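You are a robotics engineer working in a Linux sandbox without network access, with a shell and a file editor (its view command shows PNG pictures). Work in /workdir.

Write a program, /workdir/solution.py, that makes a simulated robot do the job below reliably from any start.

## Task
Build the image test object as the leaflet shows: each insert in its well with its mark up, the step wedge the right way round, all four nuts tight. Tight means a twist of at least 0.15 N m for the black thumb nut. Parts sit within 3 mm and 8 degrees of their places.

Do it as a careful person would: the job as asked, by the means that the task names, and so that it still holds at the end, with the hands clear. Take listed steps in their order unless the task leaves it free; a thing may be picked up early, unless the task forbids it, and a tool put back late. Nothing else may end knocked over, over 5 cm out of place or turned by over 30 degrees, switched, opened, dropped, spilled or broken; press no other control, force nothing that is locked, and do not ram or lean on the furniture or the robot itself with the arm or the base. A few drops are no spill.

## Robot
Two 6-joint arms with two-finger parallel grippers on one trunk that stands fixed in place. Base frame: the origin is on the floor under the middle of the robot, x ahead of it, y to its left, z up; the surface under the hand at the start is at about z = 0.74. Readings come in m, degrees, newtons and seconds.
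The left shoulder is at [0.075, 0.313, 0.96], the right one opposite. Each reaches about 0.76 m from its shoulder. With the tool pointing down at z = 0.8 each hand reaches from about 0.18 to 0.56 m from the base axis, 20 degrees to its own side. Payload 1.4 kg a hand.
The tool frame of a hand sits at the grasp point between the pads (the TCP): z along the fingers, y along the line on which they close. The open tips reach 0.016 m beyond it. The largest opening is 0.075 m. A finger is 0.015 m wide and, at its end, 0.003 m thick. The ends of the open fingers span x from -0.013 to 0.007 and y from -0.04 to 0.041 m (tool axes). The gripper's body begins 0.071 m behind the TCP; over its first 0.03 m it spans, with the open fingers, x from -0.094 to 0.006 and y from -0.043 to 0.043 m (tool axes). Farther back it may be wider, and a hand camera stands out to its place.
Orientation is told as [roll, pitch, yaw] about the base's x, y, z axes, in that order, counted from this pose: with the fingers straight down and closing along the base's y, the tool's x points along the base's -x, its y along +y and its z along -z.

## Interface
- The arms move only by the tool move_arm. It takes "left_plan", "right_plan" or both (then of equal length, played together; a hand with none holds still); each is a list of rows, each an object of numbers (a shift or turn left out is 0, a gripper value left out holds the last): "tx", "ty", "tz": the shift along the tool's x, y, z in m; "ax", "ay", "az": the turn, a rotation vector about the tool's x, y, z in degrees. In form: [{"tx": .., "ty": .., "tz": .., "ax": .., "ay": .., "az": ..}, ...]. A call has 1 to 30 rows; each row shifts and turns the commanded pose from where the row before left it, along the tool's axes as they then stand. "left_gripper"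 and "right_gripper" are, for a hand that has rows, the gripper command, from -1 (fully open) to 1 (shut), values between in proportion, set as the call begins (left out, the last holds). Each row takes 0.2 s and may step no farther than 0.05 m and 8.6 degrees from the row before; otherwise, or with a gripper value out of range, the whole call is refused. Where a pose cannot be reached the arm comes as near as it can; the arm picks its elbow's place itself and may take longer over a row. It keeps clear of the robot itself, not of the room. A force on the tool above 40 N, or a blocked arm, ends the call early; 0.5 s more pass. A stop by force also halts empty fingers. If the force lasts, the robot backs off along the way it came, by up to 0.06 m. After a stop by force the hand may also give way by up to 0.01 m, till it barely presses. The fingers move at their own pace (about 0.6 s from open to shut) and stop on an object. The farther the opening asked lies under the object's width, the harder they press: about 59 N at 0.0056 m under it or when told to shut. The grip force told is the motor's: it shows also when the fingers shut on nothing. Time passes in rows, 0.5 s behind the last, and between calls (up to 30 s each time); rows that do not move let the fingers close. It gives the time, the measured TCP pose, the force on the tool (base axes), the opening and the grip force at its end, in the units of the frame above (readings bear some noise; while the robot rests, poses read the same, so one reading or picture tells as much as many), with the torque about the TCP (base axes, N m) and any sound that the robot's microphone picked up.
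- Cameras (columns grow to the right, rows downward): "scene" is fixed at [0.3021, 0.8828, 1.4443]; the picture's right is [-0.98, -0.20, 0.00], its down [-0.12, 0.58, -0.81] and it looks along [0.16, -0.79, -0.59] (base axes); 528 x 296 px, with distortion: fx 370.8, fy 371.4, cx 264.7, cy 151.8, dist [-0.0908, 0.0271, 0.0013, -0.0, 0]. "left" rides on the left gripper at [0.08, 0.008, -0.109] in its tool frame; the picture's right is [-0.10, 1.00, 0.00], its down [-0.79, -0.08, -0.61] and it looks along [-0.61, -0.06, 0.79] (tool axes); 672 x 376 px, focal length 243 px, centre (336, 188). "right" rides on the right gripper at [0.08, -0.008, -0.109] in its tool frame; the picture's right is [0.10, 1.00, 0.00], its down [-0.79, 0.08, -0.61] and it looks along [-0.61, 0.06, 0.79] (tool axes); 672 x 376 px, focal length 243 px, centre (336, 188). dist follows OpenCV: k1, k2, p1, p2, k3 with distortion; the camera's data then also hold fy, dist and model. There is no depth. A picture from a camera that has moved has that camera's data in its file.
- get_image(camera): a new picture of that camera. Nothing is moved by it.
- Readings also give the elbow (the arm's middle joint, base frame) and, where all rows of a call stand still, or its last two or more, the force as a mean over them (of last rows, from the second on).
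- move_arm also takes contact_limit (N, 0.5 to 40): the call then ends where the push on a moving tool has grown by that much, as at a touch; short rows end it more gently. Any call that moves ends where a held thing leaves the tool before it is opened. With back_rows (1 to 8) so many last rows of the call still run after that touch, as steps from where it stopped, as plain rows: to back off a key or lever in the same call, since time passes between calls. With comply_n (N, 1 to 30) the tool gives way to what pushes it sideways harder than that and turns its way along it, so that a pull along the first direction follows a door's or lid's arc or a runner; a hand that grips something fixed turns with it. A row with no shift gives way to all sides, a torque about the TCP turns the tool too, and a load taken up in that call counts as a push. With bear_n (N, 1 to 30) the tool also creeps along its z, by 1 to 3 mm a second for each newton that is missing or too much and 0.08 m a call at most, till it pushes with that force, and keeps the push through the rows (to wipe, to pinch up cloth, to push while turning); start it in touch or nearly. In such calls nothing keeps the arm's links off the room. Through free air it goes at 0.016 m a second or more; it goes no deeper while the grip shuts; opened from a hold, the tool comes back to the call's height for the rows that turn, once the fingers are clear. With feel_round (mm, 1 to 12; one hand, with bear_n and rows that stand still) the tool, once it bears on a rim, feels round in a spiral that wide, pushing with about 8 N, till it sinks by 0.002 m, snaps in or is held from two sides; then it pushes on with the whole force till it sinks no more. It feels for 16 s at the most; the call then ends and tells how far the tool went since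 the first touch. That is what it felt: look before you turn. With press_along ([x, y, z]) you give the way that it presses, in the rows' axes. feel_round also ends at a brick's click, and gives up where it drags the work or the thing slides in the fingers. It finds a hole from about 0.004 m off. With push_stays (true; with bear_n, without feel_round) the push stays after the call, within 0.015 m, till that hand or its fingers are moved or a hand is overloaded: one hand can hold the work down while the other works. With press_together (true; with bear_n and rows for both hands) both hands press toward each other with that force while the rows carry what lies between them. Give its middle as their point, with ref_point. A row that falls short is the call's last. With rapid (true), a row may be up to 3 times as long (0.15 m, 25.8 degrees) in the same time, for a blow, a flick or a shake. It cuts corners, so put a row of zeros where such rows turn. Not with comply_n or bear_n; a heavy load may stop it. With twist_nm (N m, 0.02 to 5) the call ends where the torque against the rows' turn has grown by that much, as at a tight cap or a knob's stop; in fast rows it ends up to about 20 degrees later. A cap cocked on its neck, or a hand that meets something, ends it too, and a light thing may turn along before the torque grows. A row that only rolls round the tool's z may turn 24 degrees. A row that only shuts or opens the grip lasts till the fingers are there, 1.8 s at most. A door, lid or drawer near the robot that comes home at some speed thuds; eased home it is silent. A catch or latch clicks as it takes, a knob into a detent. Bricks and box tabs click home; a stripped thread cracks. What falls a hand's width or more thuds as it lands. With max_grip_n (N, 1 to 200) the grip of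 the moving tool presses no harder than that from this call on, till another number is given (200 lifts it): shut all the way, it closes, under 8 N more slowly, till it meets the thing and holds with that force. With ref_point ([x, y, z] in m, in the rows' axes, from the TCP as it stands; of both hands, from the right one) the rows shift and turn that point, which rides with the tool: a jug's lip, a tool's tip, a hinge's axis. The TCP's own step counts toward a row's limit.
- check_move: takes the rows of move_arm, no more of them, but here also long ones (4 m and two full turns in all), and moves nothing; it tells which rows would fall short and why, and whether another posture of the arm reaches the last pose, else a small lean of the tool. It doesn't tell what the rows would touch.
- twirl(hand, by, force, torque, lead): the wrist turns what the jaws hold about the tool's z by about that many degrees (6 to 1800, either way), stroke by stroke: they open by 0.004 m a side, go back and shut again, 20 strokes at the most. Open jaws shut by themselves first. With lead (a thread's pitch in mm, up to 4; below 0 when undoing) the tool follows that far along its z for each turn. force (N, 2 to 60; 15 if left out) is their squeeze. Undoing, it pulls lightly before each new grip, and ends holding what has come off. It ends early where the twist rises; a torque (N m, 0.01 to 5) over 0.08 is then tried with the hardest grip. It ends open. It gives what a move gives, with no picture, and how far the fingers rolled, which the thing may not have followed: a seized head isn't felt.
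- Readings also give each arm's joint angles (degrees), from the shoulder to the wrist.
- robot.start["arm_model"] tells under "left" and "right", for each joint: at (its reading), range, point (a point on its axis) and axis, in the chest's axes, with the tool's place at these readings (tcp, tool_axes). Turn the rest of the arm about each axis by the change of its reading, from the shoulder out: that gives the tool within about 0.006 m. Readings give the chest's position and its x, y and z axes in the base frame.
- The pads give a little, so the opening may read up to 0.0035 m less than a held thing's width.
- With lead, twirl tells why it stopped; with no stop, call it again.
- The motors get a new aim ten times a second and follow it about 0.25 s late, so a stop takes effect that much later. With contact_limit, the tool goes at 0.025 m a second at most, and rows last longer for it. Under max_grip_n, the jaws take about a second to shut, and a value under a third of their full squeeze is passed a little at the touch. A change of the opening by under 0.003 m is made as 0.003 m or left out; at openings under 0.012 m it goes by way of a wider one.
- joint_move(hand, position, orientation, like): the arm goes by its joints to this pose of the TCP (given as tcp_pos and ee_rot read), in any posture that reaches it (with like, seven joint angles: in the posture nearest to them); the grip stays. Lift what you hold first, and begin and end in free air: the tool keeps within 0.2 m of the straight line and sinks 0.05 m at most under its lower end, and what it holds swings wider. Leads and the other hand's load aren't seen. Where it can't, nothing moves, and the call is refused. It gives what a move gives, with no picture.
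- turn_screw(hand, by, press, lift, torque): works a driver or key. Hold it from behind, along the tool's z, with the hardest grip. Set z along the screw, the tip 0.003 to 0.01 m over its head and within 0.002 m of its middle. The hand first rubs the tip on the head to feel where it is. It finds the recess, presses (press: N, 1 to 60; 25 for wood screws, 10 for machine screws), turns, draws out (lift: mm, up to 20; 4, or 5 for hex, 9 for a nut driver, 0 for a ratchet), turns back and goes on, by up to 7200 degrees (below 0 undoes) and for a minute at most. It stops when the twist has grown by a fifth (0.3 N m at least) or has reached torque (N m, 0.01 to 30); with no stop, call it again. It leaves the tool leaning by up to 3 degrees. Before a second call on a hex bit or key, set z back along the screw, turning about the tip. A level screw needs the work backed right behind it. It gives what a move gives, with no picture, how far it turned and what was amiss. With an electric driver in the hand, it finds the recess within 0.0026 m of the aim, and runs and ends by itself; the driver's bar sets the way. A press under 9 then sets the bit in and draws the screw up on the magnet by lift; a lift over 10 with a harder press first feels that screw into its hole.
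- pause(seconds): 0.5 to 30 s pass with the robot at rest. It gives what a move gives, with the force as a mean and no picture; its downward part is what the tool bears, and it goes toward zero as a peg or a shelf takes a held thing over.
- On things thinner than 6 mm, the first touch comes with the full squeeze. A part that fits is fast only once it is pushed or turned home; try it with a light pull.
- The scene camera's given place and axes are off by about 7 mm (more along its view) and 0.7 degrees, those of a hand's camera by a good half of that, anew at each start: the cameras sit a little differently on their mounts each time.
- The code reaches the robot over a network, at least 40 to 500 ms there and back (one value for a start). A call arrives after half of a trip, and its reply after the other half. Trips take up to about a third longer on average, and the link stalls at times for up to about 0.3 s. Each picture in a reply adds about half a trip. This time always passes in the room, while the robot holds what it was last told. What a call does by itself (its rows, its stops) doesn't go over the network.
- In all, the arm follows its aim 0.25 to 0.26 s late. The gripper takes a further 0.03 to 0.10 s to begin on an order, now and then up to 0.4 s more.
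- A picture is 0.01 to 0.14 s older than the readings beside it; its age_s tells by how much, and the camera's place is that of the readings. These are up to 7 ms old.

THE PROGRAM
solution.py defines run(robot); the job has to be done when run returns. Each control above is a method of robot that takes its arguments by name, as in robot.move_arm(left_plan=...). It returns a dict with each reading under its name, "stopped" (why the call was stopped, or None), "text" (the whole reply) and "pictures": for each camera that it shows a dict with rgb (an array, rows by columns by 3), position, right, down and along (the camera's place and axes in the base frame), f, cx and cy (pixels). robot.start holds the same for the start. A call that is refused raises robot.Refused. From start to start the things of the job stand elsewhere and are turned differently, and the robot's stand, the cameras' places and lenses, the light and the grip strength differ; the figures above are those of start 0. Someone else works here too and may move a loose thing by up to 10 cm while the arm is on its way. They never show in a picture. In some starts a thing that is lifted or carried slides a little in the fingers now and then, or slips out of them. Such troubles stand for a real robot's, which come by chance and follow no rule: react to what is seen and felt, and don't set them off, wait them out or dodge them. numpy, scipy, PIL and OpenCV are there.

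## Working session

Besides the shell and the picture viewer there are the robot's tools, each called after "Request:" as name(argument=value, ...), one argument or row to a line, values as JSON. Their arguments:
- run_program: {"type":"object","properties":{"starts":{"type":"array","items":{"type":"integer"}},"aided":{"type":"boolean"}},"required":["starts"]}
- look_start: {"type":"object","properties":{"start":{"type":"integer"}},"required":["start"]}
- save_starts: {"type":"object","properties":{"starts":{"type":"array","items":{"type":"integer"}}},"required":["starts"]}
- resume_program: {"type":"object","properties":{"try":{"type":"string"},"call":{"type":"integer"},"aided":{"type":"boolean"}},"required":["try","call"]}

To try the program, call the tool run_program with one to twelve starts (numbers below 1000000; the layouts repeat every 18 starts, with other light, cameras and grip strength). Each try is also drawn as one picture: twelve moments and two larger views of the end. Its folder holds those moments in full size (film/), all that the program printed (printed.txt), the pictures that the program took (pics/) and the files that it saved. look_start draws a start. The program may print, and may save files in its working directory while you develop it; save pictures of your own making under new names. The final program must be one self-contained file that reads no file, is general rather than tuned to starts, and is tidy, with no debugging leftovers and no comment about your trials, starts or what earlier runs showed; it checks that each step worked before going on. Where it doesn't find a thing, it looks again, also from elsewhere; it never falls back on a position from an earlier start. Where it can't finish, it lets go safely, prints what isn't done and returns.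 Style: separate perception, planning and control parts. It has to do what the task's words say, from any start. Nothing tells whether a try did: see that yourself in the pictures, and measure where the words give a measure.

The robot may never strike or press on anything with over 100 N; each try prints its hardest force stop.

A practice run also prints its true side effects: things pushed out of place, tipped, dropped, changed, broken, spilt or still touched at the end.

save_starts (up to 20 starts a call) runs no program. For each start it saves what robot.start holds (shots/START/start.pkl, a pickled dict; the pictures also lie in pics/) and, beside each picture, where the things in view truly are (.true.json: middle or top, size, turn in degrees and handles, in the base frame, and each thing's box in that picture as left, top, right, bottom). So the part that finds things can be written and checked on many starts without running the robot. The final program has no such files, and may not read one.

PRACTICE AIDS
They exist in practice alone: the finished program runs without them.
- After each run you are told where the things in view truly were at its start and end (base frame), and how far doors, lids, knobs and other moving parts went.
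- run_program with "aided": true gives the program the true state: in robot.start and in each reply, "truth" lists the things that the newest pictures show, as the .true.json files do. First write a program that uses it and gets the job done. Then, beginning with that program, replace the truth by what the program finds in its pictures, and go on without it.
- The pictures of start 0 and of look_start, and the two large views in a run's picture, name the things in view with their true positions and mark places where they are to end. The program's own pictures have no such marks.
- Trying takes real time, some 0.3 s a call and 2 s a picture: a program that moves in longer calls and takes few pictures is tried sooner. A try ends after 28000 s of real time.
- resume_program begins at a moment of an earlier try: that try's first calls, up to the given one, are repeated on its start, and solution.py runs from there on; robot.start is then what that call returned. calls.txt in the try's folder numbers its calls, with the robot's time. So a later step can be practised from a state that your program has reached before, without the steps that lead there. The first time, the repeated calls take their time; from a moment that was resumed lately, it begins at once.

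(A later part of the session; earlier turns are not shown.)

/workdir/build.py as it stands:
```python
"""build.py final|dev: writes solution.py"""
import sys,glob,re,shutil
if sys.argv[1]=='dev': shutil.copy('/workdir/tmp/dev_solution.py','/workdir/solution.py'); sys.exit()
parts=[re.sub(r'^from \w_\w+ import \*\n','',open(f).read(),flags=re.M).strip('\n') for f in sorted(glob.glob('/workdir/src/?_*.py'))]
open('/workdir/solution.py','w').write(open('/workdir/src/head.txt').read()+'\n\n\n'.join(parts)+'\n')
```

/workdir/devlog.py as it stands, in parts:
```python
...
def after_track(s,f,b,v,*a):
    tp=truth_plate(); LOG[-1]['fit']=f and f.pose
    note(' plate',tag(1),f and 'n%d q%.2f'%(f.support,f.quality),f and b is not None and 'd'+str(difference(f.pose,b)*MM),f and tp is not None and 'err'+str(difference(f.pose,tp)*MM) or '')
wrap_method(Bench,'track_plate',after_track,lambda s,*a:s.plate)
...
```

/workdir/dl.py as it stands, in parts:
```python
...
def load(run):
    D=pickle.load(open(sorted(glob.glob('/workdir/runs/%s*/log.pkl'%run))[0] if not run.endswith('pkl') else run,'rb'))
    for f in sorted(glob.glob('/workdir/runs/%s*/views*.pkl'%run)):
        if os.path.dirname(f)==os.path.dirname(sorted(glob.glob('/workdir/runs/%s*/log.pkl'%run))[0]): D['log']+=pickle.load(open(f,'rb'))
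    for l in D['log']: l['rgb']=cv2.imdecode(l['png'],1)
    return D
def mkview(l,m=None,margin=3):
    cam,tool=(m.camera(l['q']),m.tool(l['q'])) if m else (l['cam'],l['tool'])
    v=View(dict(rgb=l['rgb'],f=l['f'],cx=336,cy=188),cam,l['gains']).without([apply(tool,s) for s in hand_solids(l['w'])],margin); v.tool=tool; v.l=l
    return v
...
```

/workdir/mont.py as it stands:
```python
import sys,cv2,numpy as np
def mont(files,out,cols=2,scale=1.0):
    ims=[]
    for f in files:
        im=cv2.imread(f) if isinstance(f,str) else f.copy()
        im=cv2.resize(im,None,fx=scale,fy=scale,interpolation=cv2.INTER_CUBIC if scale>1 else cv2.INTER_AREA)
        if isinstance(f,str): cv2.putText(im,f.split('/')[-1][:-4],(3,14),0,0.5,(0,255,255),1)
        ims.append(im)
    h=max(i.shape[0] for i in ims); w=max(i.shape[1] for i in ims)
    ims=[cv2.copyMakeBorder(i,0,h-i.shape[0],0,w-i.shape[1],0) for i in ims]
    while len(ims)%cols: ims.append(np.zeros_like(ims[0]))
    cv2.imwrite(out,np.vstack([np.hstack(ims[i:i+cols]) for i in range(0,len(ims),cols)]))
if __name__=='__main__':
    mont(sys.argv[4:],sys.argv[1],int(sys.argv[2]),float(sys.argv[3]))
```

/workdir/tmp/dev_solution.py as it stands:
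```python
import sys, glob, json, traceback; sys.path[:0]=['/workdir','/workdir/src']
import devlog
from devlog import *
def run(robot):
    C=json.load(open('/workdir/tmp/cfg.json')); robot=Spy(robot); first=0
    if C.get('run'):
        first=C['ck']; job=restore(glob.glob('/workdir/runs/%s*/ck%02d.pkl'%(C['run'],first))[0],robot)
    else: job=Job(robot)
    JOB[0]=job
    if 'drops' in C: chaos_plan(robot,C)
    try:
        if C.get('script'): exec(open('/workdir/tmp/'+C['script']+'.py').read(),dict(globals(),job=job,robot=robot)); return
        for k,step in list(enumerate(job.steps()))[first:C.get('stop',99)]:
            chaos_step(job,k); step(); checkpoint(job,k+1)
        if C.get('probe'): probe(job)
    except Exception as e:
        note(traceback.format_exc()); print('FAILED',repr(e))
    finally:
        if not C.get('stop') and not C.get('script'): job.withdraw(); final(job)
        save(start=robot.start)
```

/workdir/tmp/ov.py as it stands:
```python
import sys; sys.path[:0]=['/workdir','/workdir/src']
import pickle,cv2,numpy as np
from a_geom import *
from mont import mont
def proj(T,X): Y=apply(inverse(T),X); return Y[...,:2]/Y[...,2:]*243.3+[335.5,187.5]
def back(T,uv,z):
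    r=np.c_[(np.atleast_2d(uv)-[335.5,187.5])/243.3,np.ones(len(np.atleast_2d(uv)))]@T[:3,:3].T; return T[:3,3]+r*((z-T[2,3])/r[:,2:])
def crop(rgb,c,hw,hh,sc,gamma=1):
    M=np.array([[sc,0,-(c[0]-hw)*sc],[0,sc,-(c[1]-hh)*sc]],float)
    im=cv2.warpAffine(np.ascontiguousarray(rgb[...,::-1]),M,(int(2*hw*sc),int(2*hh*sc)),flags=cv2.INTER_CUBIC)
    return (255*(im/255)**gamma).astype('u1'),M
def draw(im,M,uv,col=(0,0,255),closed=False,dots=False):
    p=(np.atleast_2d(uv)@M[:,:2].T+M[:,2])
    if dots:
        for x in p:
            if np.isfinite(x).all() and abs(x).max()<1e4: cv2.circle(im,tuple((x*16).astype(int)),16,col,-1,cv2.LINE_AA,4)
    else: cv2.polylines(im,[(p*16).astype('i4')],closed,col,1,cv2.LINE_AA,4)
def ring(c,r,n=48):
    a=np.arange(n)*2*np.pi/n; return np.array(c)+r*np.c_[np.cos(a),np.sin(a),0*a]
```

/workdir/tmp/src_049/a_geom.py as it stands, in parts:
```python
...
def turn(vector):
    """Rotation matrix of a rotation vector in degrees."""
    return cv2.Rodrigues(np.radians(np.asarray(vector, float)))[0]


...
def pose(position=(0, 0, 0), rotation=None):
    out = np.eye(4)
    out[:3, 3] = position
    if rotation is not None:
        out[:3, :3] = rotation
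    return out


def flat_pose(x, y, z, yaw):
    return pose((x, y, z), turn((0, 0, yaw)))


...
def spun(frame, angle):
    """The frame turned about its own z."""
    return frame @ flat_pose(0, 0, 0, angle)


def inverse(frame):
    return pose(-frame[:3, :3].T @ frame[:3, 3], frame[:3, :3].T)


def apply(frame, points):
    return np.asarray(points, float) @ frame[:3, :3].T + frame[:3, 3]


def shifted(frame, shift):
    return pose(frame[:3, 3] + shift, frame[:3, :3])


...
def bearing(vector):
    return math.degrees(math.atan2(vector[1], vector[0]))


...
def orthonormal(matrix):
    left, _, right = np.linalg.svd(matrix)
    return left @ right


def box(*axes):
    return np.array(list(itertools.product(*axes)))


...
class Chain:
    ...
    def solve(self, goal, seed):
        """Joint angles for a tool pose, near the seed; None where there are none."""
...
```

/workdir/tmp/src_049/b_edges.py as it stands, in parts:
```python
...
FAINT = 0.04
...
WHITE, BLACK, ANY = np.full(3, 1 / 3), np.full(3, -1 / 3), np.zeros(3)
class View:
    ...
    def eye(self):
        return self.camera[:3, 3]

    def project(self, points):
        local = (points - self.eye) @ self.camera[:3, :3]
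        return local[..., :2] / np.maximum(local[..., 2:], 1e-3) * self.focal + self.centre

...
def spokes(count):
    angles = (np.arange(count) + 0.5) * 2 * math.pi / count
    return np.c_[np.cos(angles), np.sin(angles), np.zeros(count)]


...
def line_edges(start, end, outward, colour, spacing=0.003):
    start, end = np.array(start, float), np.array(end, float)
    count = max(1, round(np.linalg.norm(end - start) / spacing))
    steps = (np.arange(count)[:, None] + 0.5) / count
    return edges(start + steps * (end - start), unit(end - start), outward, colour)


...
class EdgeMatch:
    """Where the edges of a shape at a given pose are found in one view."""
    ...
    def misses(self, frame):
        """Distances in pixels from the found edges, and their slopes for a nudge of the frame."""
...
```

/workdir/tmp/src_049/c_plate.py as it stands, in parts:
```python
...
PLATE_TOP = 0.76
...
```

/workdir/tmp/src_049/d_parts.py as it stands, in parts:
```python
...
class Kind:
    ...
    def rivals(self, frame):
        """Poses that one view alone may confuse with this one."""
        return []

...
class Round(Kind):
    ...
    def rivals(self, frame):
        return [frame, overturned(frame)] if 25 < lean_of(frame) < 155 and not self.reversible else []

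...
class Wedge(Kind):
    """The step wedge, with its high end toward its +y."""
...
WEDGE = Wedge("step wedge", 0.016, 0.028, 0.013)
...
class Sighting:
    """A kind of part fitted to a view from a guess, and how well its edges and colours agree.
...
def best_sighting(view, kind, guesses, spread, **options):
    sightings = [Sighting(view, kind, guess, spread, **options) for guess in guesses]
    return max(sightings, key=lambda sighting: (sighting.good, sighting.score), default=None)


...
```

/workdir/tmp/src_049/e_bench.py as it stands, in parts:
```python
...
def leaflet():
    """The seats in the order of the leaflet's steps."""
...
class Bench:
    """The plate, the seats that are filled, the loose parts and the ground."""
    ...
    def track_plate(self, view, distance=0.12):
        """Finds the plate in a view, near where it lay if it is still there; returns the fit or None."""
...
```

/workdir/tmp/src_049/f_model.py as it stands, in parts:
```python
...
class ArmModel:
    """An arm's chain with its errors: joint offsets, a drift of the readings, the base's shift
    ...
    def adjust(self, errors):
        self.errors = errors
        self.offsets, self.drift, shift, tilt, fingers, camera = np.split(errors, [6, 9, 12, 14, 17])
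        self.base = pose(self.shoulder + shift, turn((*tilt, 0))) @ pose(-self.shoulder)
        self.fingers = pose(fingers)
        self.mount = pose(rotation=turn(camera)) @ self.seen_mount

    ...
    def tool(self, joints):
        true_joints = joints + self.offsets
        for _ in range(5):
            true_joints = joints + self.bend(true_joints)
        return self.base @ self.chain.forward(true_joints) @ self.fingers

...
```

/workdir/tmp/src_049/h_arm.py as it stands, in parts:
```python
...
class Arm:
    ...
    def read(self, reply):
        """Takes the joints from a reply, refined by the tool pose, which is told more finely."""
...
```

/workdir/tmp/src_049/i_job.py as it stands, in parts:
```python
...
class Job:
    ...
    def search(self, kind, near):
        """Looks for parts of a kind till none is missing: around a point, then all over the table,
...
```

View /workdir/tmp/m.png

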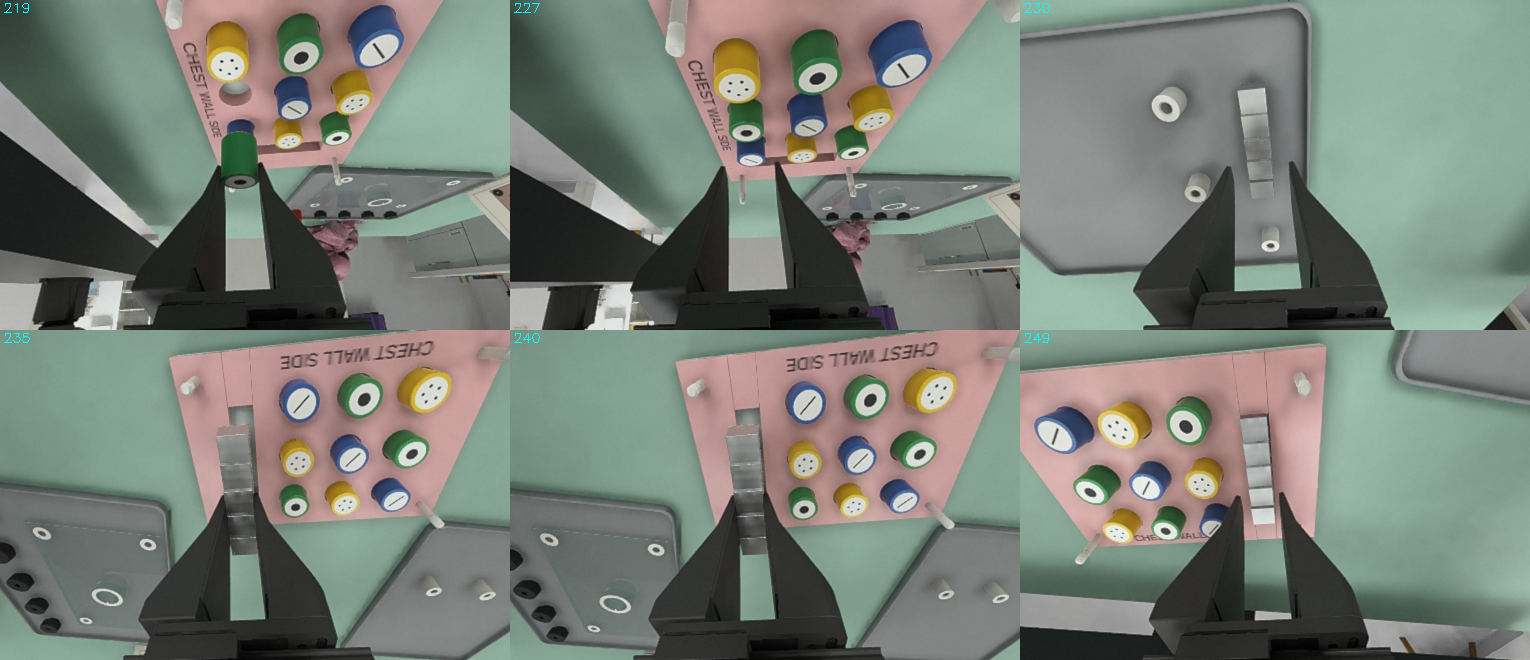

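```bash
cd /workdir && for f in runs/0[2-4]*/dev.txt; do awk -v f=$f '/grasp .*wedge/{w=1} /grasp /&&!/wedge/{w=0} w&&/ held /{print f,$0}' $f; done | sed 's/  */ /g; s/\[ /[/g; s/runs.//; s/.dev.txt//' > tmp/wheld.txt; wc -l tmp/wheld.txt; awk '{print substr($5,2,3)}' tmp/wheld.txt | sort | uniq -c; echo; python3 - <<'EOF'
import re
for l in open('/workdir/tmp/wheld.txt'):
    d=[float(x) for x in re.findall(r'-?\d+\.\d*(?:e[+-]\d+)?',l.split(' d ')[1])]; q=float(re.search(r'q(\d\.\d+)',l)[1])
    if max(map(abs,d[:3]))>6 or max(map(abs,d[3:]))>20 or q<.6: print(l.strip())
EOF
sed -n 195,222p runs/049_start46071/calls.txt | tr '\n' ';'; cat dl.py
```

```text
65 tmp/wheld.txt
      1 0.3
      2 0.4
      7 0.5
     20 0.6
      8 0.7
     16 0.8
     10 0.9
      1 1.0

030_start1 [223 529s] held q0.35 c0.90 s0.62 d [0. 0. 0. 0. 0. 0.]
030_start1 [229 546s] held q0.42 c0.90 s0.63 d [0. 0. 0. 0. 0. 0.]
030_start1 [235 563s] held q0.41 c0.90 s0.59 d [0. 0. 0. 0. 0. 0.]
033_start24 [199 442s] held q0.57 c1.00 s0.67 d [-0.5 0. 0.4 0. -1.2 -0.1]
036_start7 [203 383s] held q0.58 c1.00 s0.61 d [0. 0. 0. 0. 0. 0.]
036_start7 [208 397s] held q0.60 c1.00 s0.61 d [-15.9 0. -0.4 -0. -1.4 -0.8]
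036_start8 [214 410s] held q0.52 c1.00 s0.65 d [1. -0.4 1. -0.3 6.4 -1.3]
037_start9 [201 381s] held q0.55 c1.00 s0.67 d [-0.8 -0.1 0.7 -0. -1.6 -0.6]
040_start8 [249 504s] held q0.55 c1.00 s0.59 d [0. 0. 0. 0. 0. 0.]
040_start8 [254 518s] held q0.61 c1.00 s0.60 d [-15.4 -0.1 -1. -0. -2. -0.2]
046_start16143 [208 435s] held q0.58 c1.00 s0.67 d [-1.6 0. 0.9 0.1 -2.5 -0.9]
046_start8071 [196 382s] held q0.54 c1.00 s0.69 d [-0. -0.2 1.5 -0.1 -1.7 -0. ]
195 405.3 s move_arm;196 407.2 s move_arm;197 412.4 s move_arm;198 412.5 s get_image;199 415.2 s move_arm;200 417.5 s move_arm;201 424.2 s move_arm;202 426.9 s move_arm;203 427.1 s get_image;204 434.4 s move_arm;205 436.1 s move_arm;206 438.4 s move_arm;207 445.1 s move_arm;208 446.0 s move_arm;209 447.1 s move_arm;210 449.0 s move_arm;211 449.2 s get_image;212 457.0 s move_arm;213 457.2 s get_image;214 459.7 s move_arm;215 461.5 s move_arm;216 466.1 s move_arm;217 466.3 s get_image;218 468.3 s move_arm;219 470.6 s move_arm;220 472.7 s move_arm;221 473.6 s move_arm;222 474.7 s move_arm;"""dev: load logs"""
import sys,pickle,glob,time; sys.path[:0]=['/workdir','/workdir/src','/workdir/tmp']
from ov import crop,draw,ring,mont
import importlib,os
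for f in sorted(os.listdir('/workdir/src')):
    if f.endswith('.py'): globals().update({k:v for k,v in vars(importlib.import_module(f[:-3])).items() if not k.startswith('__')})
np.set_printoptions(precision=2,suppress=True,linewidth=200)
MM=np.array([1e3]*3+[1]*3)
def load(run):
    D=pickle.load(open(sorted(glob.glob('/workdir/runs/%s*/log.pkl'%run))[0] if not run.endswith('pkl') else run,'rb'))
    for f in sorted(glob.glob('/workdir/runs/%s*/views*.pkl'%run)):
        if os.path.dirname(f)==os.path.dirname(sorted(glob.glob('/workdir/runs/%s*/log.pkl'%run))[0]): D['log']+=pickle.load(open(f,'rb'))
    for l in D['log']: l['rgb']=cv2.imdecode(l['png'],1)
    return D
def mkview(l,m=None,margin=3):
    cam,tool=(m.camera(l['q']),m.tool(l['q'])) if m else (l['cam'],l['tool'])
    v=View(dict(rgb=l['rgb'],f=l['f'],cx=336,cy=188),cam,l['gains']).without([apply(tool,s) for s in hand_solids(l['w'])],margin); v.tool=tool; v.l=l
    return v
def show(v): return (255*np.clip(v.image,0,1)**(1/2.6)).astype('u1')
NAMES={'fibre':BLUE,'speck':YELLOW,'mass':GREEN,'spacer':SPACER,'nut':NUT,'plug':PLUG,'wedge':WEDGE,'cover':COVER}
def kind_of(t): return next((k for n,k in NAMES.items() if n in t['name']),None)
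```

```bash
cd /workdir && cat tmp/ov.py; cat > tmp/w1.py <<'EOF'
from dl import *
out=[]
for d in sorted(glob.glob('runs/0[34]*_start*/log.pkl')):
    run=d.split('/')[1]
    if int(run[:3])<33: continue
    fs=sorted(glob.glob('runs/%s/views*.pkl'%run))
    off={}; tp=None; n=0
    for f in fs:
        for l in pickle.load(open(f,'rb')):
            T=l.get('truth') or []
            p=next((t for t in T if 'insert plate' in t['name']),None); w=next((t for t in T if 'wedge' in t['name']),None)
            if p and l.get('fit') is not None: off[l['h']]=l['fit']@inverse(flat_pose(*p['centre'][:2],PLATE_TOP,p['yaw']))
            nf=len(l['filled'])
            k='held' if l['held']=='step wedge' else 'tray' if nf==9 and l['tag'].startswith('take') else 'seat' if nf==10 and l['tag'].startswith('inspect') else 'later' if 10<=nf<14 and l.get('fit') is not None else None
            if k and w and l['h'] in off:
                o=off[l['h']] if k!='tray' else pose(off[l['h']][:3,:3]@np.array([.35,0,.76])+off[l['h']][:3,3]-(.35,0,.76))
                l=dict(l,run=run,k=k,w0=w,true=o@flat_pose(*w['centre'],w['yaw'])); del l['truth']; out.append(l)
pickle.dump(out,open('tmp/wedge.pkl','wb'))
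import collections; print(collections.Counter(l['k'] for l in out)); print(out[0]['w0'])
EOF
./r w1
```

```text
import sys; sys.path[:0]=['/workdir','/workdir/src']
import pickle,cv2,numpy as np
from a_geom import *
from mont import mont
def proj(T,X): Y=apply(inverse(T),X); return Y[...,:2]/Y[...,2:]*243.3+[335.5,187.5]
def back(T,uv,z):
    r=np.c_[(np.atleast_2d(uv)-[335.5,187.5])/243.3,np.ones(len(np.atleast_2d(uv)))]@T[:3,:3].T; return T[:3,3]+r*((z-T[2,3])/r[:,2:])
def crop(rgb,c,hw,hh,sc,gamma=1):
    M=np.array([[sc,0,-(c[0]-hw)*sc],[0,sc,-(c[1]-hh)*sc]],float)
    im=cv2.warpAffine(np.ascontiguousarray(rgb[...,::-1]),M,(int(2*hw*sc),int(2*hh*sc)),flags=cv2.INTER_CUBIC)
    return (255*(im/255)**gamma).astype('u1'),M
def draw(im,M,uv,col=(0,0,255),closed=False,dots=False):
    p=(np.atleast_2d(uv)@M[:,:2].T+M[:,2])
    if dots:
        for x in p:
            if np.isfinite(x).all() and abs(x).max()<1e4: cv2.circle(im,tuple((x*16).astype(int)),16,col,-1,cv2.LINE_AA,4)
    else: cv2.polylines(im,[(p*16).astype('i4')],closed,col,1,cv2.LINE_AA,4)
def ring(c,r,n=48):
    a=np.arange(n)*2*np.pi/n; return np.array(c)+r*np.c_[np.cos(a),np.sin(a),0*a]
Counter({'later': 502, 'tray': 55, 'held': 55, 'seat': 48})
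{'name': 'step wedge', 'centre': [0.441, 0.204, 0.758], 'size': [0.016, 0.072, 0.028], 'yaw': 0.0, 'tilt': 0, 'foot_top_z': [0.744, 0.772]}
```

```bash
cd /workdir && cat > tmp/w2.py <<'EOF'
from dl import *
from multiprocessing import Pool
L=pickle.load(open('tmp/wedge.pkl','rb'))
def view_of(l):
    l['rgb']=cv2.imdecode(l['png'],1); return mkview(l)
def trial(l):
    v=view_of(l); t=l['true']; k=l['k']; res=[]
    if k=='held':
        g=l['tool']@l['grip']; t=pose(t[:3,3],g[:3,:3] if g[:3,1]@t[:3,1]>0 else spun(g,180)[:3,:3])
        axes=turn((0,0,bearing(l['tool'][:3,1])-90))
        for r in WEDGE.rivals(t):
            res.append(max((Sighting(v,WEDGE,r,[0.0007,0.0005,0.0025,0.5,4,3],axes=axes,start=shifted(r,axes@(x,0,z))) for x,z in box((0,.002,-.002),(0,-.003,-.006))),key=lambda s:s.score))
    elif k=='tray':
        for r in WEDGE.rivals(t): res.append(best_sighting(v,WEDGE,[shifted(r,s) for s in np.vstack([np.zeros(3),.003*spokes(4)])],[0.003,0.003,0.001,0.3,0.3,3]))
    else:
        t=l['fit']@leaflet()[9].frame
        for r in WEDGE.rivals(t): res.append(best_sighting(v,WEDGE,[r],[0.0005,0.0005,0.001,0.5,0.5,1],above=-.003))
    return [(s.quality,s.score,s.pose) for s in res]
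if __name__=='__main__':
    I=[i for i,l in enumerate(L) if l['k']!='later' or i%4==0]
    with Pool(2) as p: R=dict(zip(I,p.map(trial,[L[i] for i in I])))
    pickle.dump(R,open('tmp/wres.pkl','wb'))
    for k in ('tray','held','seat','later'):
        J=[i for i in I if L[i]['k']==k]; q=np.array([[r[0] for r in R[i]] for i in J])
        fl=q[:,7] if k in('seat','later') else q[:,5:].max(1); sh=q[:,[0,1,3,4]].max(1); P=(0,5,25,50,100)
        print(k,len(J),'true',np.percentile(q[:,2],P),'-flip',np.percentile(q[:,2]-fl,P),'-shift',np.percentile(q[:,2]-sh,P))
        print('   worst',[J[j] for j in np.argsort(q[:,2]-np.maximum(fl,sh if k in('tray','held') else 0))[:8]])
EOF
time ./r w2
```

```text
tray 55 true [0.64 0.71 0.76 0.84 0.93] -flip [0.01 0.04 0.08 0.18 0.54] -shift [-0.08  0.1   0.13  0.16  0.28]
   worst [92, 448, 520, 132, 458, 447, 426, 80]
held 55 true [0.55 0.56 0.63 0.72 0.97] -flip [-0.27 -0.22 -0.13 -0.02  0.63] -shift [0.03 0.07 0.13 0.18 0.37]
   worst [388, 387, 511, 377, 63, 133, 449, 207]
seat 48 true [0.59 0.65 0.8  0.89 0.99] -flip [-0.14 -0.02  0.18  0.32  0.63] -shift [-0.08  0.01  0.06  0.1   0.26]
   worst [555, 607, 428, 460, 532, 450, 512, 118]
later 121 true [0.   0.   0.58 0.83 1.  ] -flip [-0.67  0.    0.22  0.49  1.  ] -shift [-0.88 -0.1   0.    0.06  0.5 ]
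   worst [136, 608, 24, 4, 48, 96, 100, 8]
real	0m20.827s
user	0m37.999s
sys	0m0.309s
```

```bash
cd /workdir && cat > tmp/w3.py <<'EOF'
from dl import *
L=pickle.load(open('tmp/wedge.pkl','rb')); R=pickle.load(open('tmp/wres.pkl','rb'))
ims=[]
for i in map(int,sys.argv[1].split(',')):
    l=L[i]; l['rgb']=cv2.imdecode(l['png'],1); v=mkview(l); r=R[i]
    px=v.project(apply(r[2][2],WEDGE.corners)); c=(px.max(0)+px.min(0))/2; h=max(np.ptp(px[:,1]),np.ptp(px[:,0])*2.4)/2+8
    for j in (None,2,5+int(np.argmax([x[0] for x in r[5:]])) if l['k'] in('held','tray') else 7):
        im,M=crop(l['rgb'],c,h/2.6,h,220/h); im=cv2.resize(im,(169,440))
        if j is not None:
            f=r[j][2]; m=EdgeMatch(v,WEDGE.shape,f,2); ok=(m.strength>FAINT)&(abs(m.misses(f)[0])<.8)
            p=v.project(apply(f,m.local)); draw(im,M,p[ok],(0,255,0),dots=True); draw(im,M,p[~ok],(0,0,255),dots=True)
        cv2.putText(im,'%d %s'%(i,l['k']) if j is None else '%d q%.2f'%(j,r[j][0]),(3,14),0,.5,(255,255,0)); ims.append(im)
mont(ims,'tmp/m.png',9,1)
EOF
./r w3 388,511,63,92,448,555
```

```text
(no output)
```

View /workdir/tmp/m.png

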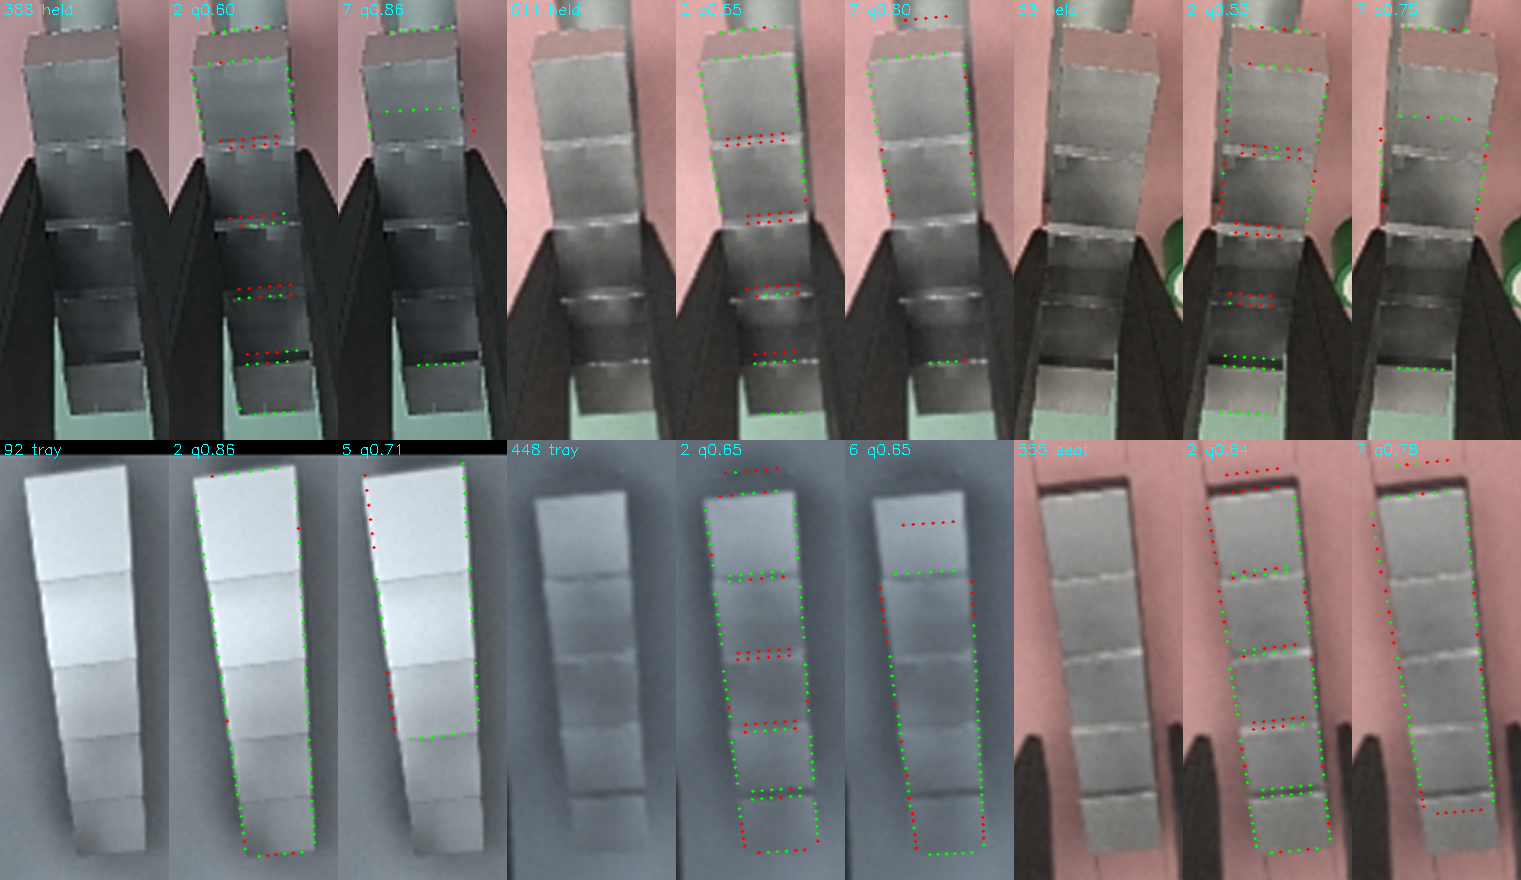

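```bash
cd /workdir && cat > tmp/w4.py <<'EOF'
exec(open('tmp/w2.py').read().split("if __name__")[0])
import d_parts,b_edges
def across(y,z,side,colour,sp=0.002): return line_edges((-0.006,y,z),(0.006,y,z),(0,side,0),colour,sp)
def mk(sp,dz,foot):
    def shape(self,eye):
        rows=[self.top,across(0.036,0.014,1,ANY,sp)]+[across(y-0.0072,z-dz,-1,ANY,sp) for y,z in self.treads]
        if abs(eye[1])>foot: rows.append(across(math.copysign(0.036,eye[1]),-0.014,np.sign(eye[1]),ANY))
        return np.vstack(rows)
    return shape
def report(R,I):
    for k in ('tray','held','seat'):
        J=[i for i in I if L[i]['k']==k]; q=np.array([[r[0] for r in R[i]] for i in J]); s=np.array([[r[1] for r in R[i]] for i in J])
        fl=s[:,7] if k in('seat','later') else s[:,5:].max(1); sh=s[:,[0,1,3,4]].max(1); P=(0,5,25,50)
        print(' ',k,len(J),'q',np.percentile(q[:,2],P),'s-flip',np.percentile(s[:,2]-fl,P).round(),'s-shift',np.percentile(s[:,2]-sh,P).round(),[J[j] for j in np.argsort(s[:,2]-np.maximum(fl,sh if k in('tray','held') else 0))[:4]])
I=[i for i,l in enumerate(L) if l['k']!='later']
for a in eval(sys.argv[1]):
    if a: d_parts.Wedge.shape=mk(*a)
    with Pool(2) as p: R=dict(zip(I,p.map(trial,[L[i] for i in I])))
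    print(a); report(R,I)
pickle.dump(R,open('tmp/wres.pkl','wb'))
EOF
time ./r w4 "[None,(.002,0,.05),(.001,0,.05),(.001,.0005,.05),(.001,0,9)]"
```

```text
None
  tray 55 q [0.64 0.71 0.76 0.84] s-flip [24. 31. 37. 44.] s-shift [ 7. 12. 18. 25.] [92, 0, 184, 584]
  held 55 q [0.55 0.56 0.63 0.72] s-flip [-2.  6. 12. 18.] s-shift [ 0.  5. 10. 15.] [511, 491, 585, 21]
  seat 48 q [0.59 0.65 0.8  0.89] s-flip [ 7. 19. 47. 54.] s-shift [ 8. 13. 22. 27.] [555, 607, 460, 428]
(0.002, 0, 0.05)
  tray 55 q [0.64 0.75 0.8  0.84] s-flip [17. 23. 36. 43.] s-shift [ 2.  9. 21. 27.] [92, 530, 426, 605]
  held 55 q [0.66 0.72 0.8  0.84] s-flip [ 8. 11. 20. 24.] s-shift [ 4.  8. 16. 20.] [122, 218, 94, 163]
  seat 48 q [0.71 0.74 0.81 0.86] s-flip [15. 22. 39. 54.] s-shift [13. 15. 23. 28.] [532, 607, 555, 460]
(0.001, 0, 0.05)
  tray 55 q [0.65 0.71 0.78 0.84] s-flip [32. 38. 52. 65.] s-shift [ 9. 15. 26. 33.] [605, 72, 92, 116]
  held 55 q [0.65 0.7  0.77 0.82] s-flip [19. 21. 32. 35.] s-shift [-0. 14. 20. 28.] [163, 218, 554, 377]
  seat 48 q [0.67 0.73 0.79 0.85] s-flip [19. 28. 66. 75.] s-shift [11. 23. 35. 40.] [460, 607, 532, 428]
(0.001, 0.0005, 0.05)
  tray 55 q [0.64 0.71 0.78 0.84] s-flip [34. 37. 53. 61.] s-shift [11. 15. 26. 34.] [605, 92, 648, 72]
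  held 55 q [0.7  0.71 0.78 0.82] s-flip [19. 21. 32. 38.] s-shift [ 1. 12. 23. 29.] [377, 511, 52, 521]
  seat 48 q [0.7  0.74 0.77 0.83] s-flip [24. 40. 58. 78.] s-shift [ 8. 24. 35. 39.] [428, 460, 607, 555]
(0.001, 0, 9)
  tray 55 q [0.73 0.75 0.81 0.86] s-flip [39. 44. 54. 63.] s-shift [ 9. 17. 24. 30.] [530, 605, 92, 416]
  held 55 q [0.61 0.69 0.78 0.83] s-flip [ 8. 18. 28. 34.] s-shift [-13.   9.  18.  23.] [163, 554, 377, 367]
  seat 48 q [0.67 0.73 0.79 0.85] s-flip [19. 28. 66. 75.] s-shift [11. 23. 35. 40.] [460, 607, 532, 428]
real	1m30.013s
user	2m56.473s
sys	0m0.727s
```

```bash
cd /workdir && ./sl 036_start7 196 216 150; echo; ./sl 040_start8 243 262 150; echo '{"stop":11}' > tmp/cfg.json; python3 build.py dev
```

```text
[196] plate inspect<finish n231 q0.72 d[0.5 0.7 0. -0. 0. 0.1] err[-10.4 4.3 -0.3 -0. 0.3 -0.1]
[196] height 0.2 q0.92 c0.89 s1.00 true [0.5 -0.2 0. -0.]
[196] CHECKPOINT 10 call 196 cpu 26
[196] grasp 0 step wedge [43.2 16.3 75.8] ('L', 0, False)
[198] move travel<take 32 miss [0. -0.5 0.2 0. 0.1 0.] w33.7 z799.9
[199] confirm step wedge True d [-4.7 0.2 -2.5 -0.3 0.1 -3.8] err [-11.4 -9.6 -2.8]
[200] move slide<take 8 miss [-0. 0. 0.4 -0.1 0. 0.] w33.7 z770.5
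[201] close w15.6 28.2
[202] move travel<approach<put 19 miss [0. 0.1 0.6 -0.2 0.1 0.1] w15.6 z829.0
[203] held q0.58 c1.00 s0.61 d [0. 0. 0. 0. 0. 0.]
[203] plate find_plate<approach n251 q0.71 d[0.1 0.7 0.3 -0.1 -0.3 0.] err[-10.3 5. -0.1 -0.1 -0.1 -0.]
[204] move slide<put 7 miss [-0.1 -0.3 -1.2 -0.1 -0. -0.] w15.6 z792.6
[205] move trace<press<put 8 miss [0.3 -0.2 -0.3 0. -0.3 -0.1] w15.6 z787.5
[205] CONTACT step wedge -2.3 off [0.3 -0.2]
[206] move trace<press<feel_round 30 miss [-2.8 -0. 1.5 0.1 0.5 -0.1] w15.6 z788.9
[206] SUNK False [3.2 -0. 9.2]
[207] move travel<approach<put 5 miss [0.5 -0.6 -0.1 -0.2 0.2 -0.1] w15.6 z828.7
[208] held q0.60 c1.00 s0.61 d [-15.9 0. -0.4 -0. -1.4 -0.8]
[208] plate find_plate<approach n250 q0.70 d[-0.2 -0.2 -0.1 0. -0.1 -0.] err[-10.5 4.8 -0.2 -0.1 -0.2 -0.]
[209] move slide<put 7 miss [-0.7 0.4 -2.1 0.2 0.3 0.2] w15.6 z791.3
[210] move trace<press<put 8 miss [0.9 1.6 -9.6 0.4 -0.4 -0.] w15.6 z777.8
[210] CONTACT step wedge -11.6 off [0.9 1.6]
[211] move trace<press<feel_round 30 miss [-3.9 1.2 0.8 0.5 0.4 -0.2] w15.6 z778.6
[211] SUNK True [2.1 1.2 -0.8]
[215] plate inspect<finish n284 q0.71 d[0.4 0.3 -0.1 0.2 0.2 0.] err[-10. 5.1 -0.3 0.1 0.1 -0.]
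[215] height -0.4 yaw -0.7 q0.97 c1.00 s1.00 true [-0.7 -0.1 0. -1.]
[215] CHECKPOINT 11 call 215 cpu 28
[215] grasp 0 spacer [48.3 13.5 75.3] ('L', 0, False)
[216] move travel<take 14 miss [0.6 -0.1 1.9 0.2 -0.3 -0.1] w33.6 z791.6

[244] move travel<take 33 miss [-0.2 -0.3 -0. 0.1 0.1 -0.1] w33.8 z798.7
[245] confirm step wedge True d [0.7 -12.8 -2.6 -0.3 -0. -0.1] err [6.9 -7.8 -3.9]
[246] move slide<take 9 miss [0.1 -0.7 0.6 0. -0. -0.1] w33.8 z769.6
[247] close w15.6 29.7
[248] move travel<approach<put 19 miss [1.9 -1.6 2.4 -0.3 -0.2 0.1] w15.6 z830.0
[249] held q0.55 c1.00 s0.59 d [0. 0. 0. 0. 0. 0.]
[249] plate find_plate<approach n229 q0.71 d[0.2 -1.1 0.3 0. -0. 0.2] err[4.6 4.4 -0. -0. 0. 0.1]
[250] move slide<put 7 miss [0.8 -0.6 2.7 -0.3 -0.2 -0.1] w15.6 z795.6
[251] move trace<press<put 8 miss [-0.1 -0.2 -1.5 -0. -0.3 -0.2] w15.6 z785.4
[251] CONTACT step wedge -3.5 off [-0.1 -0.2]
[252] move trace<press<feel_round 30 miss [-1.7 0.3 0.9 0.4 -0. -0.2] w15.6 z786.3
[252] SUNK False [4.3 0.3 7.4]
[253] move travel<approach<put 8 miss [0.3 0.9 -1.4 0. 0.1 -0.] w15.6 z826.5
[254] held q0.61 c1.00 s0.60 d [-15.4 -0.1 -1. -0. -2. -0.2]
[254] plate find_plate<approach n239 q0.71 d[1.3 1. -0.1 0. -0. 0.1] err[5.9 5.4 -0.2 -0. -0. 0.2]
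[255] move slide<put 7 miss [-0.1 2.1 -0.2 0.3 -0.2 -0.] w15.6 z791.9
[256] move trace<press<put 8 miss [-1.9 0.2 -9.8 0.5 0.2 0.1] w15.6 z776.3
[256] CONTACT step wedge -11.8 off [-1.9 0.2]
[257] move trace<press<feel_round 30 miss [-3.4 0.9 0.6 0.8 0.3 0.1] w15.6 z776.9
[257] SUNK True [2.6 0.9 -1.2]
[261] plate inspect<finish n285 q0.72 d[0.3 -0.3 0.8 -0.1 0.1 -0.] err[6.2 5.1 0.6 -0.1 0.1 0.2]
[261] height -0.4 yaw -0.1 q0.91 c1.00 s0.97 true [-0.2 1.1 0. 0.]
[261] CHECKPOINT 11 call 261 cpu 45
[261] grasp 0 spacer [50.7 10.6 75.3] ('L', 0, False)
[262] move travel<take 19 miss [0.1 -1.2 -0.2 -0.1 0.1 0.] w33.5 z789.5
```

Request:
run_program(
  starts=[46071],
  aided=true,
)

```text
start 46071: the program ran to its end; ended at 414 s after 205 calls; force stops 0; side effects: none; picture: runs/050_start46071/film.png
truly, at the start (base frame, m): pink insert plate middle [0.467, -0.003, 0.766], turned -78.0 degrees; blue fibre insert middle [0.545, 0.24, 0.758], turned -90.0 degrees; yellow speck insert middle [0.649, 0.306, 0.758], turned -90.0 degrees; green mass insert middle [0.597, 0.174, 0.758], turned -90.0 degrees; green mass insert middle [0.649, 0.24, 0.758], turned -90.0 degrees; blue fibre insert middle [0.597, 0.306, 0.758], turned -90.0 degrees; yellow speck insert middle [0.545, 0.174, 0.758], turned -90.0 degrees; yellow speck insert middle [0.597, 0.24, 0.758], turned -90.0 degrees; green mass insert middle [0.545, 0.306, 0.758], turned -90.0 degrees; blue fibre insert middle [0.649, 0.174, 0.758], turned -90.0 degrees; step wedge middle [0.441, 0.204, 0.758], turned 0.0 degrees; clear cover plate middle [0.551, -0.211, 0.753], turned -2.0 degrees; red contrast plug middle [0.444, -0.315, 0.755], turned -92.0 degrees; white spacer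 middle [0.493, 0.306, 0.753], turned -90.0 degrees; white spacer middle [0.493, 0.24, 0.753], turned -90.0 degrees; white spacer middle [0.493, 0.174, 0.753], turned -90.0 degrees
truly, at the end (base frame, m): pink insert plate middle [0.343, -0.005, 0.766], turned -79.0 degrees; blue fibre insert middle [0.369, 0.056, 0.764], turned -79.0 degrees; yellow speck insert middle [0.295, 0.04, 0.764], turned -151.0 degrees; green mass insert middle [0.384, -0.019, 0.764], turned -165.0 degrees; green mass insert middle [0.303, 0.003, 0.764], turned -169.0 degrees; blue fibre insert middle [0.31, -0.034, 0.764], turned -78.0 degrees; yellow speck insert middle [0.376, 0.018, 0.764], turned -151.0 degrees; yellow speck insert middle [0.347, -0.027, 0.764], turned -152.0 degrees; green mass insert middle [0.332, 0.049, 0.764], turned 119.0 degrees; blue fibre insert middle [0.34, 0.011, 0.764], turned -79.0 degrees; step wedge middle [0.355, -0.063, 0.764], turned -79.0 degrees; clear cover plate middle [0.551, -0.211, 0.753], turned -2.0 degrees; red contrast plug middle [0.444, -0.315, 0.755], turned -92.0 degrees; white spacer middle [0.493, 0.306, 0.753], turned -90.0 degrees; white spacer middle [0.493, 0.24, 0.753], turned -90.0 degrees; white spacer middle [0.493, 0.174, 0.753], turned -90.0 degrees
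```

```bash
cd /workdir && cat > tmp/w5.py <<'EOF'
from dl import *
import json,d_parts
D=load('050_start46071'); H=next(l for l in D['log'] if l['held']=='step wedge'); Tk=[l for l in D['log'] if l['tag'].startswith('take') and len(l['filled'])==9][-1]
mount=inverse(H['tool'])@H['cam']; seats=leaflet()
def rd(run,n):
    f=glob.glob('runs/%s/pics/%03d_*.png'%(run,n))[0]; j=json.load(open(f[:-3]+'json'))
    return cv2.imread(f)[...,::-1].copy(),pose(j['position'],orthonormal(np.array([j['right'],j['down'],j['along']]).T))
m=ArmModel(D['start'],'left'); raw=m.seen_mount; m.adjust(H['errors'])
out=[]
for n,k,w,q0 in ((230,'tray',.0337,Tk['q']),(235,'held',.0156,H['q']),(240,'held',.0156,H['q']),(249,'seat',.0225,H['q']+(0,0,0,0,0,-180*np.sign(H['q'][5])))):
    rgb,c=rd('049_start46071',n); q=m.chain.solve(c@inverse(raw),q0); tool=m.tool(q)
    l=dict(H,rgb=rgb,png=cv2.imencode('.png',rgb)[1],tool=tool,cam=tool@mount,w=w,k=k,run='049_46071'); v=mkview(l)
    if k=='tray': l['true']=flat_pose(.441,.204,.758,0); l['true'][:2,3]+=H['fit'][:2,3]-(.343,-.005)
    if k=='held':
        l['true']=tool@H['grip']
    if k=='seat':
        b=Bench(); b.filled=seats[:9]; b.plate=H['fit']; f=b.track_plate(v); l['fit']=f.pose; l['true']=f.pose; print(f.quality)
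    del l['rgb']; out.append(l)
pickle.dump(out,open('tmp/wedge_fail.pkl','wb'))
exec(open('tmp/w4.py').read().split("def report")[0])
for a in (None,(.001,.0005,.05)):
    if a: d_parts.Wedge.shape=mk(*a)
    for l in out:
        r=trial(l); print(a,l['k'],np.array([x[0] for x in r]),np.round([x[1] for x in r]))
EOF
./r w5; ./sl 050_start46071 188 206 150
```

```text
0.7255936675461742
None tray [0.44 0.61 0.81 0.64 0.47 0.53 0.61 0.54 0.55 0.49] [17. 52. 91. 58. 26. 23. 32. 24. 26. 17.]
None held [0.42 0.51 0.56 0.38 0.3  0.48 0.86 0.71 0.53 0.4 ] [ 9. 22. 28.  4. -2.  5. 18. 23. 12.  5.]
None held [0.47 0.43 0.5  0.45 0.32 0.46 0.82 0.74 0.59 0.48] [12. 12. 21. 11. -1.  5. 17. 26. 17.  8.]
None seat [0.78 0.75 0.61 0.52 0.64 0.6  0.69 0.95 0.78 0.59] [ 38.  45.  29.  16.  20.  26.  52. 111.  64.  29.]
(0.001, 0.0005, 0.05) tray [0.5  0.56 0.81 0.6  0.39 0.42 0.47 0.53 0.39 0.36] [33. 47. 98. 55. 11. 18. 29. 41. 11.  5.]
(0.001, 0.0005, 0.05) held [0.52 0.64 0.77 0.53 0.38 0.52 0.49 0.57 0.45 0.42] [23. 45. 61. 21.  4. 16. 21. 34. 18.  9.]
(0.001, 0.0005, 0.05) held [0.48 0.61 0.77 0.67 0.43 0.55 0.49 0.59 0.45 0.43] [17. 39. 61. 35.  9. 17. 20. 37. 18. 12.]
(0.001, 0.0005, 0.05) seat [0.51 0.37 0.53 0.39 0.49 0.45 0.67 0.92 0.64 0.48] [ 27.   7.  38.   8.  19.  14.  54. 117.  48.  18.]
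[191] plate inspect<finish n258 q0.79 d[0.5 0.7 0.1 0.1 0.1 0.1] err[0. 3.9 -0.4 -0.3 0.2 0.3]
[191] height 0.3 q0.89 c0.88 s1.00 true [0.5 0.3 0. 0.]
[191] CHECKPOINT 10 call 191 cpu 30
[191] grasp 0 step wedge [44.1 21. 75.7] ('L', 0, False)
[193] move travel<take 31 miss [0.5 -0.3 -0.5 0.2 -0. 0.] w33.9 z798.6
[194] confirm step wedge True d [-0.5 -0.3 -0.3 -0.1 -0. -0.] err [-0.9 6. -1.1]
[195] move slide<take 7 miss [0. 0.2 0.2 -0.2 0. -0.1] w33.9 z772.1
[196] close w15.7 29.2
[197] move travel<approach<put 19 miss [-0.6 -1.1 -0.9 -0.1 0.2 0.] w15.7 z826.9
[198] held q0.56 c1.00 s0.67 d [-0. -0.2 0.8 0.1 -1.6 -0.4]
[198] plate find_plate<approach n273 q0.74 d[0.8 0.6 0.1 0.2 -0.3 0.1] err[0.9 4.5 -0.3 -0.1 -0.1 0.3]
[199] move slide<put 7 miss [-0.8 1.8 0.3 0.3 0.1 -0.1] w15.7 z793.9
[200] move trace<press<put 8 miss [-2.4 -0.3 -9.5 0.3 -0.1 -0.1] w15.7 z778.0
[200] CONTACT step wedge -11.5 off [-2.4 -0.3]
[201] move trace<press<feel_round 30 miss [-4.3 0.3 0.8 0.6 0. -0.3] w15.7 z778.8
[201] SUNK True [1.7 0.3 -0.7]
[205] plate inspect<finish n295 q0.74 d[-1.1 -0.4 0.3 0.1 0.1 -0.1] err[-0.2 4.1 -0. -0. -0. 0.2]
[205] height -0.4 yaw -0.2 q0.80 c1.00 s1.00 true [-0. 0.7 0. 0.]
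[205] CHECKPOINT 11 call 205 cpu 31
```

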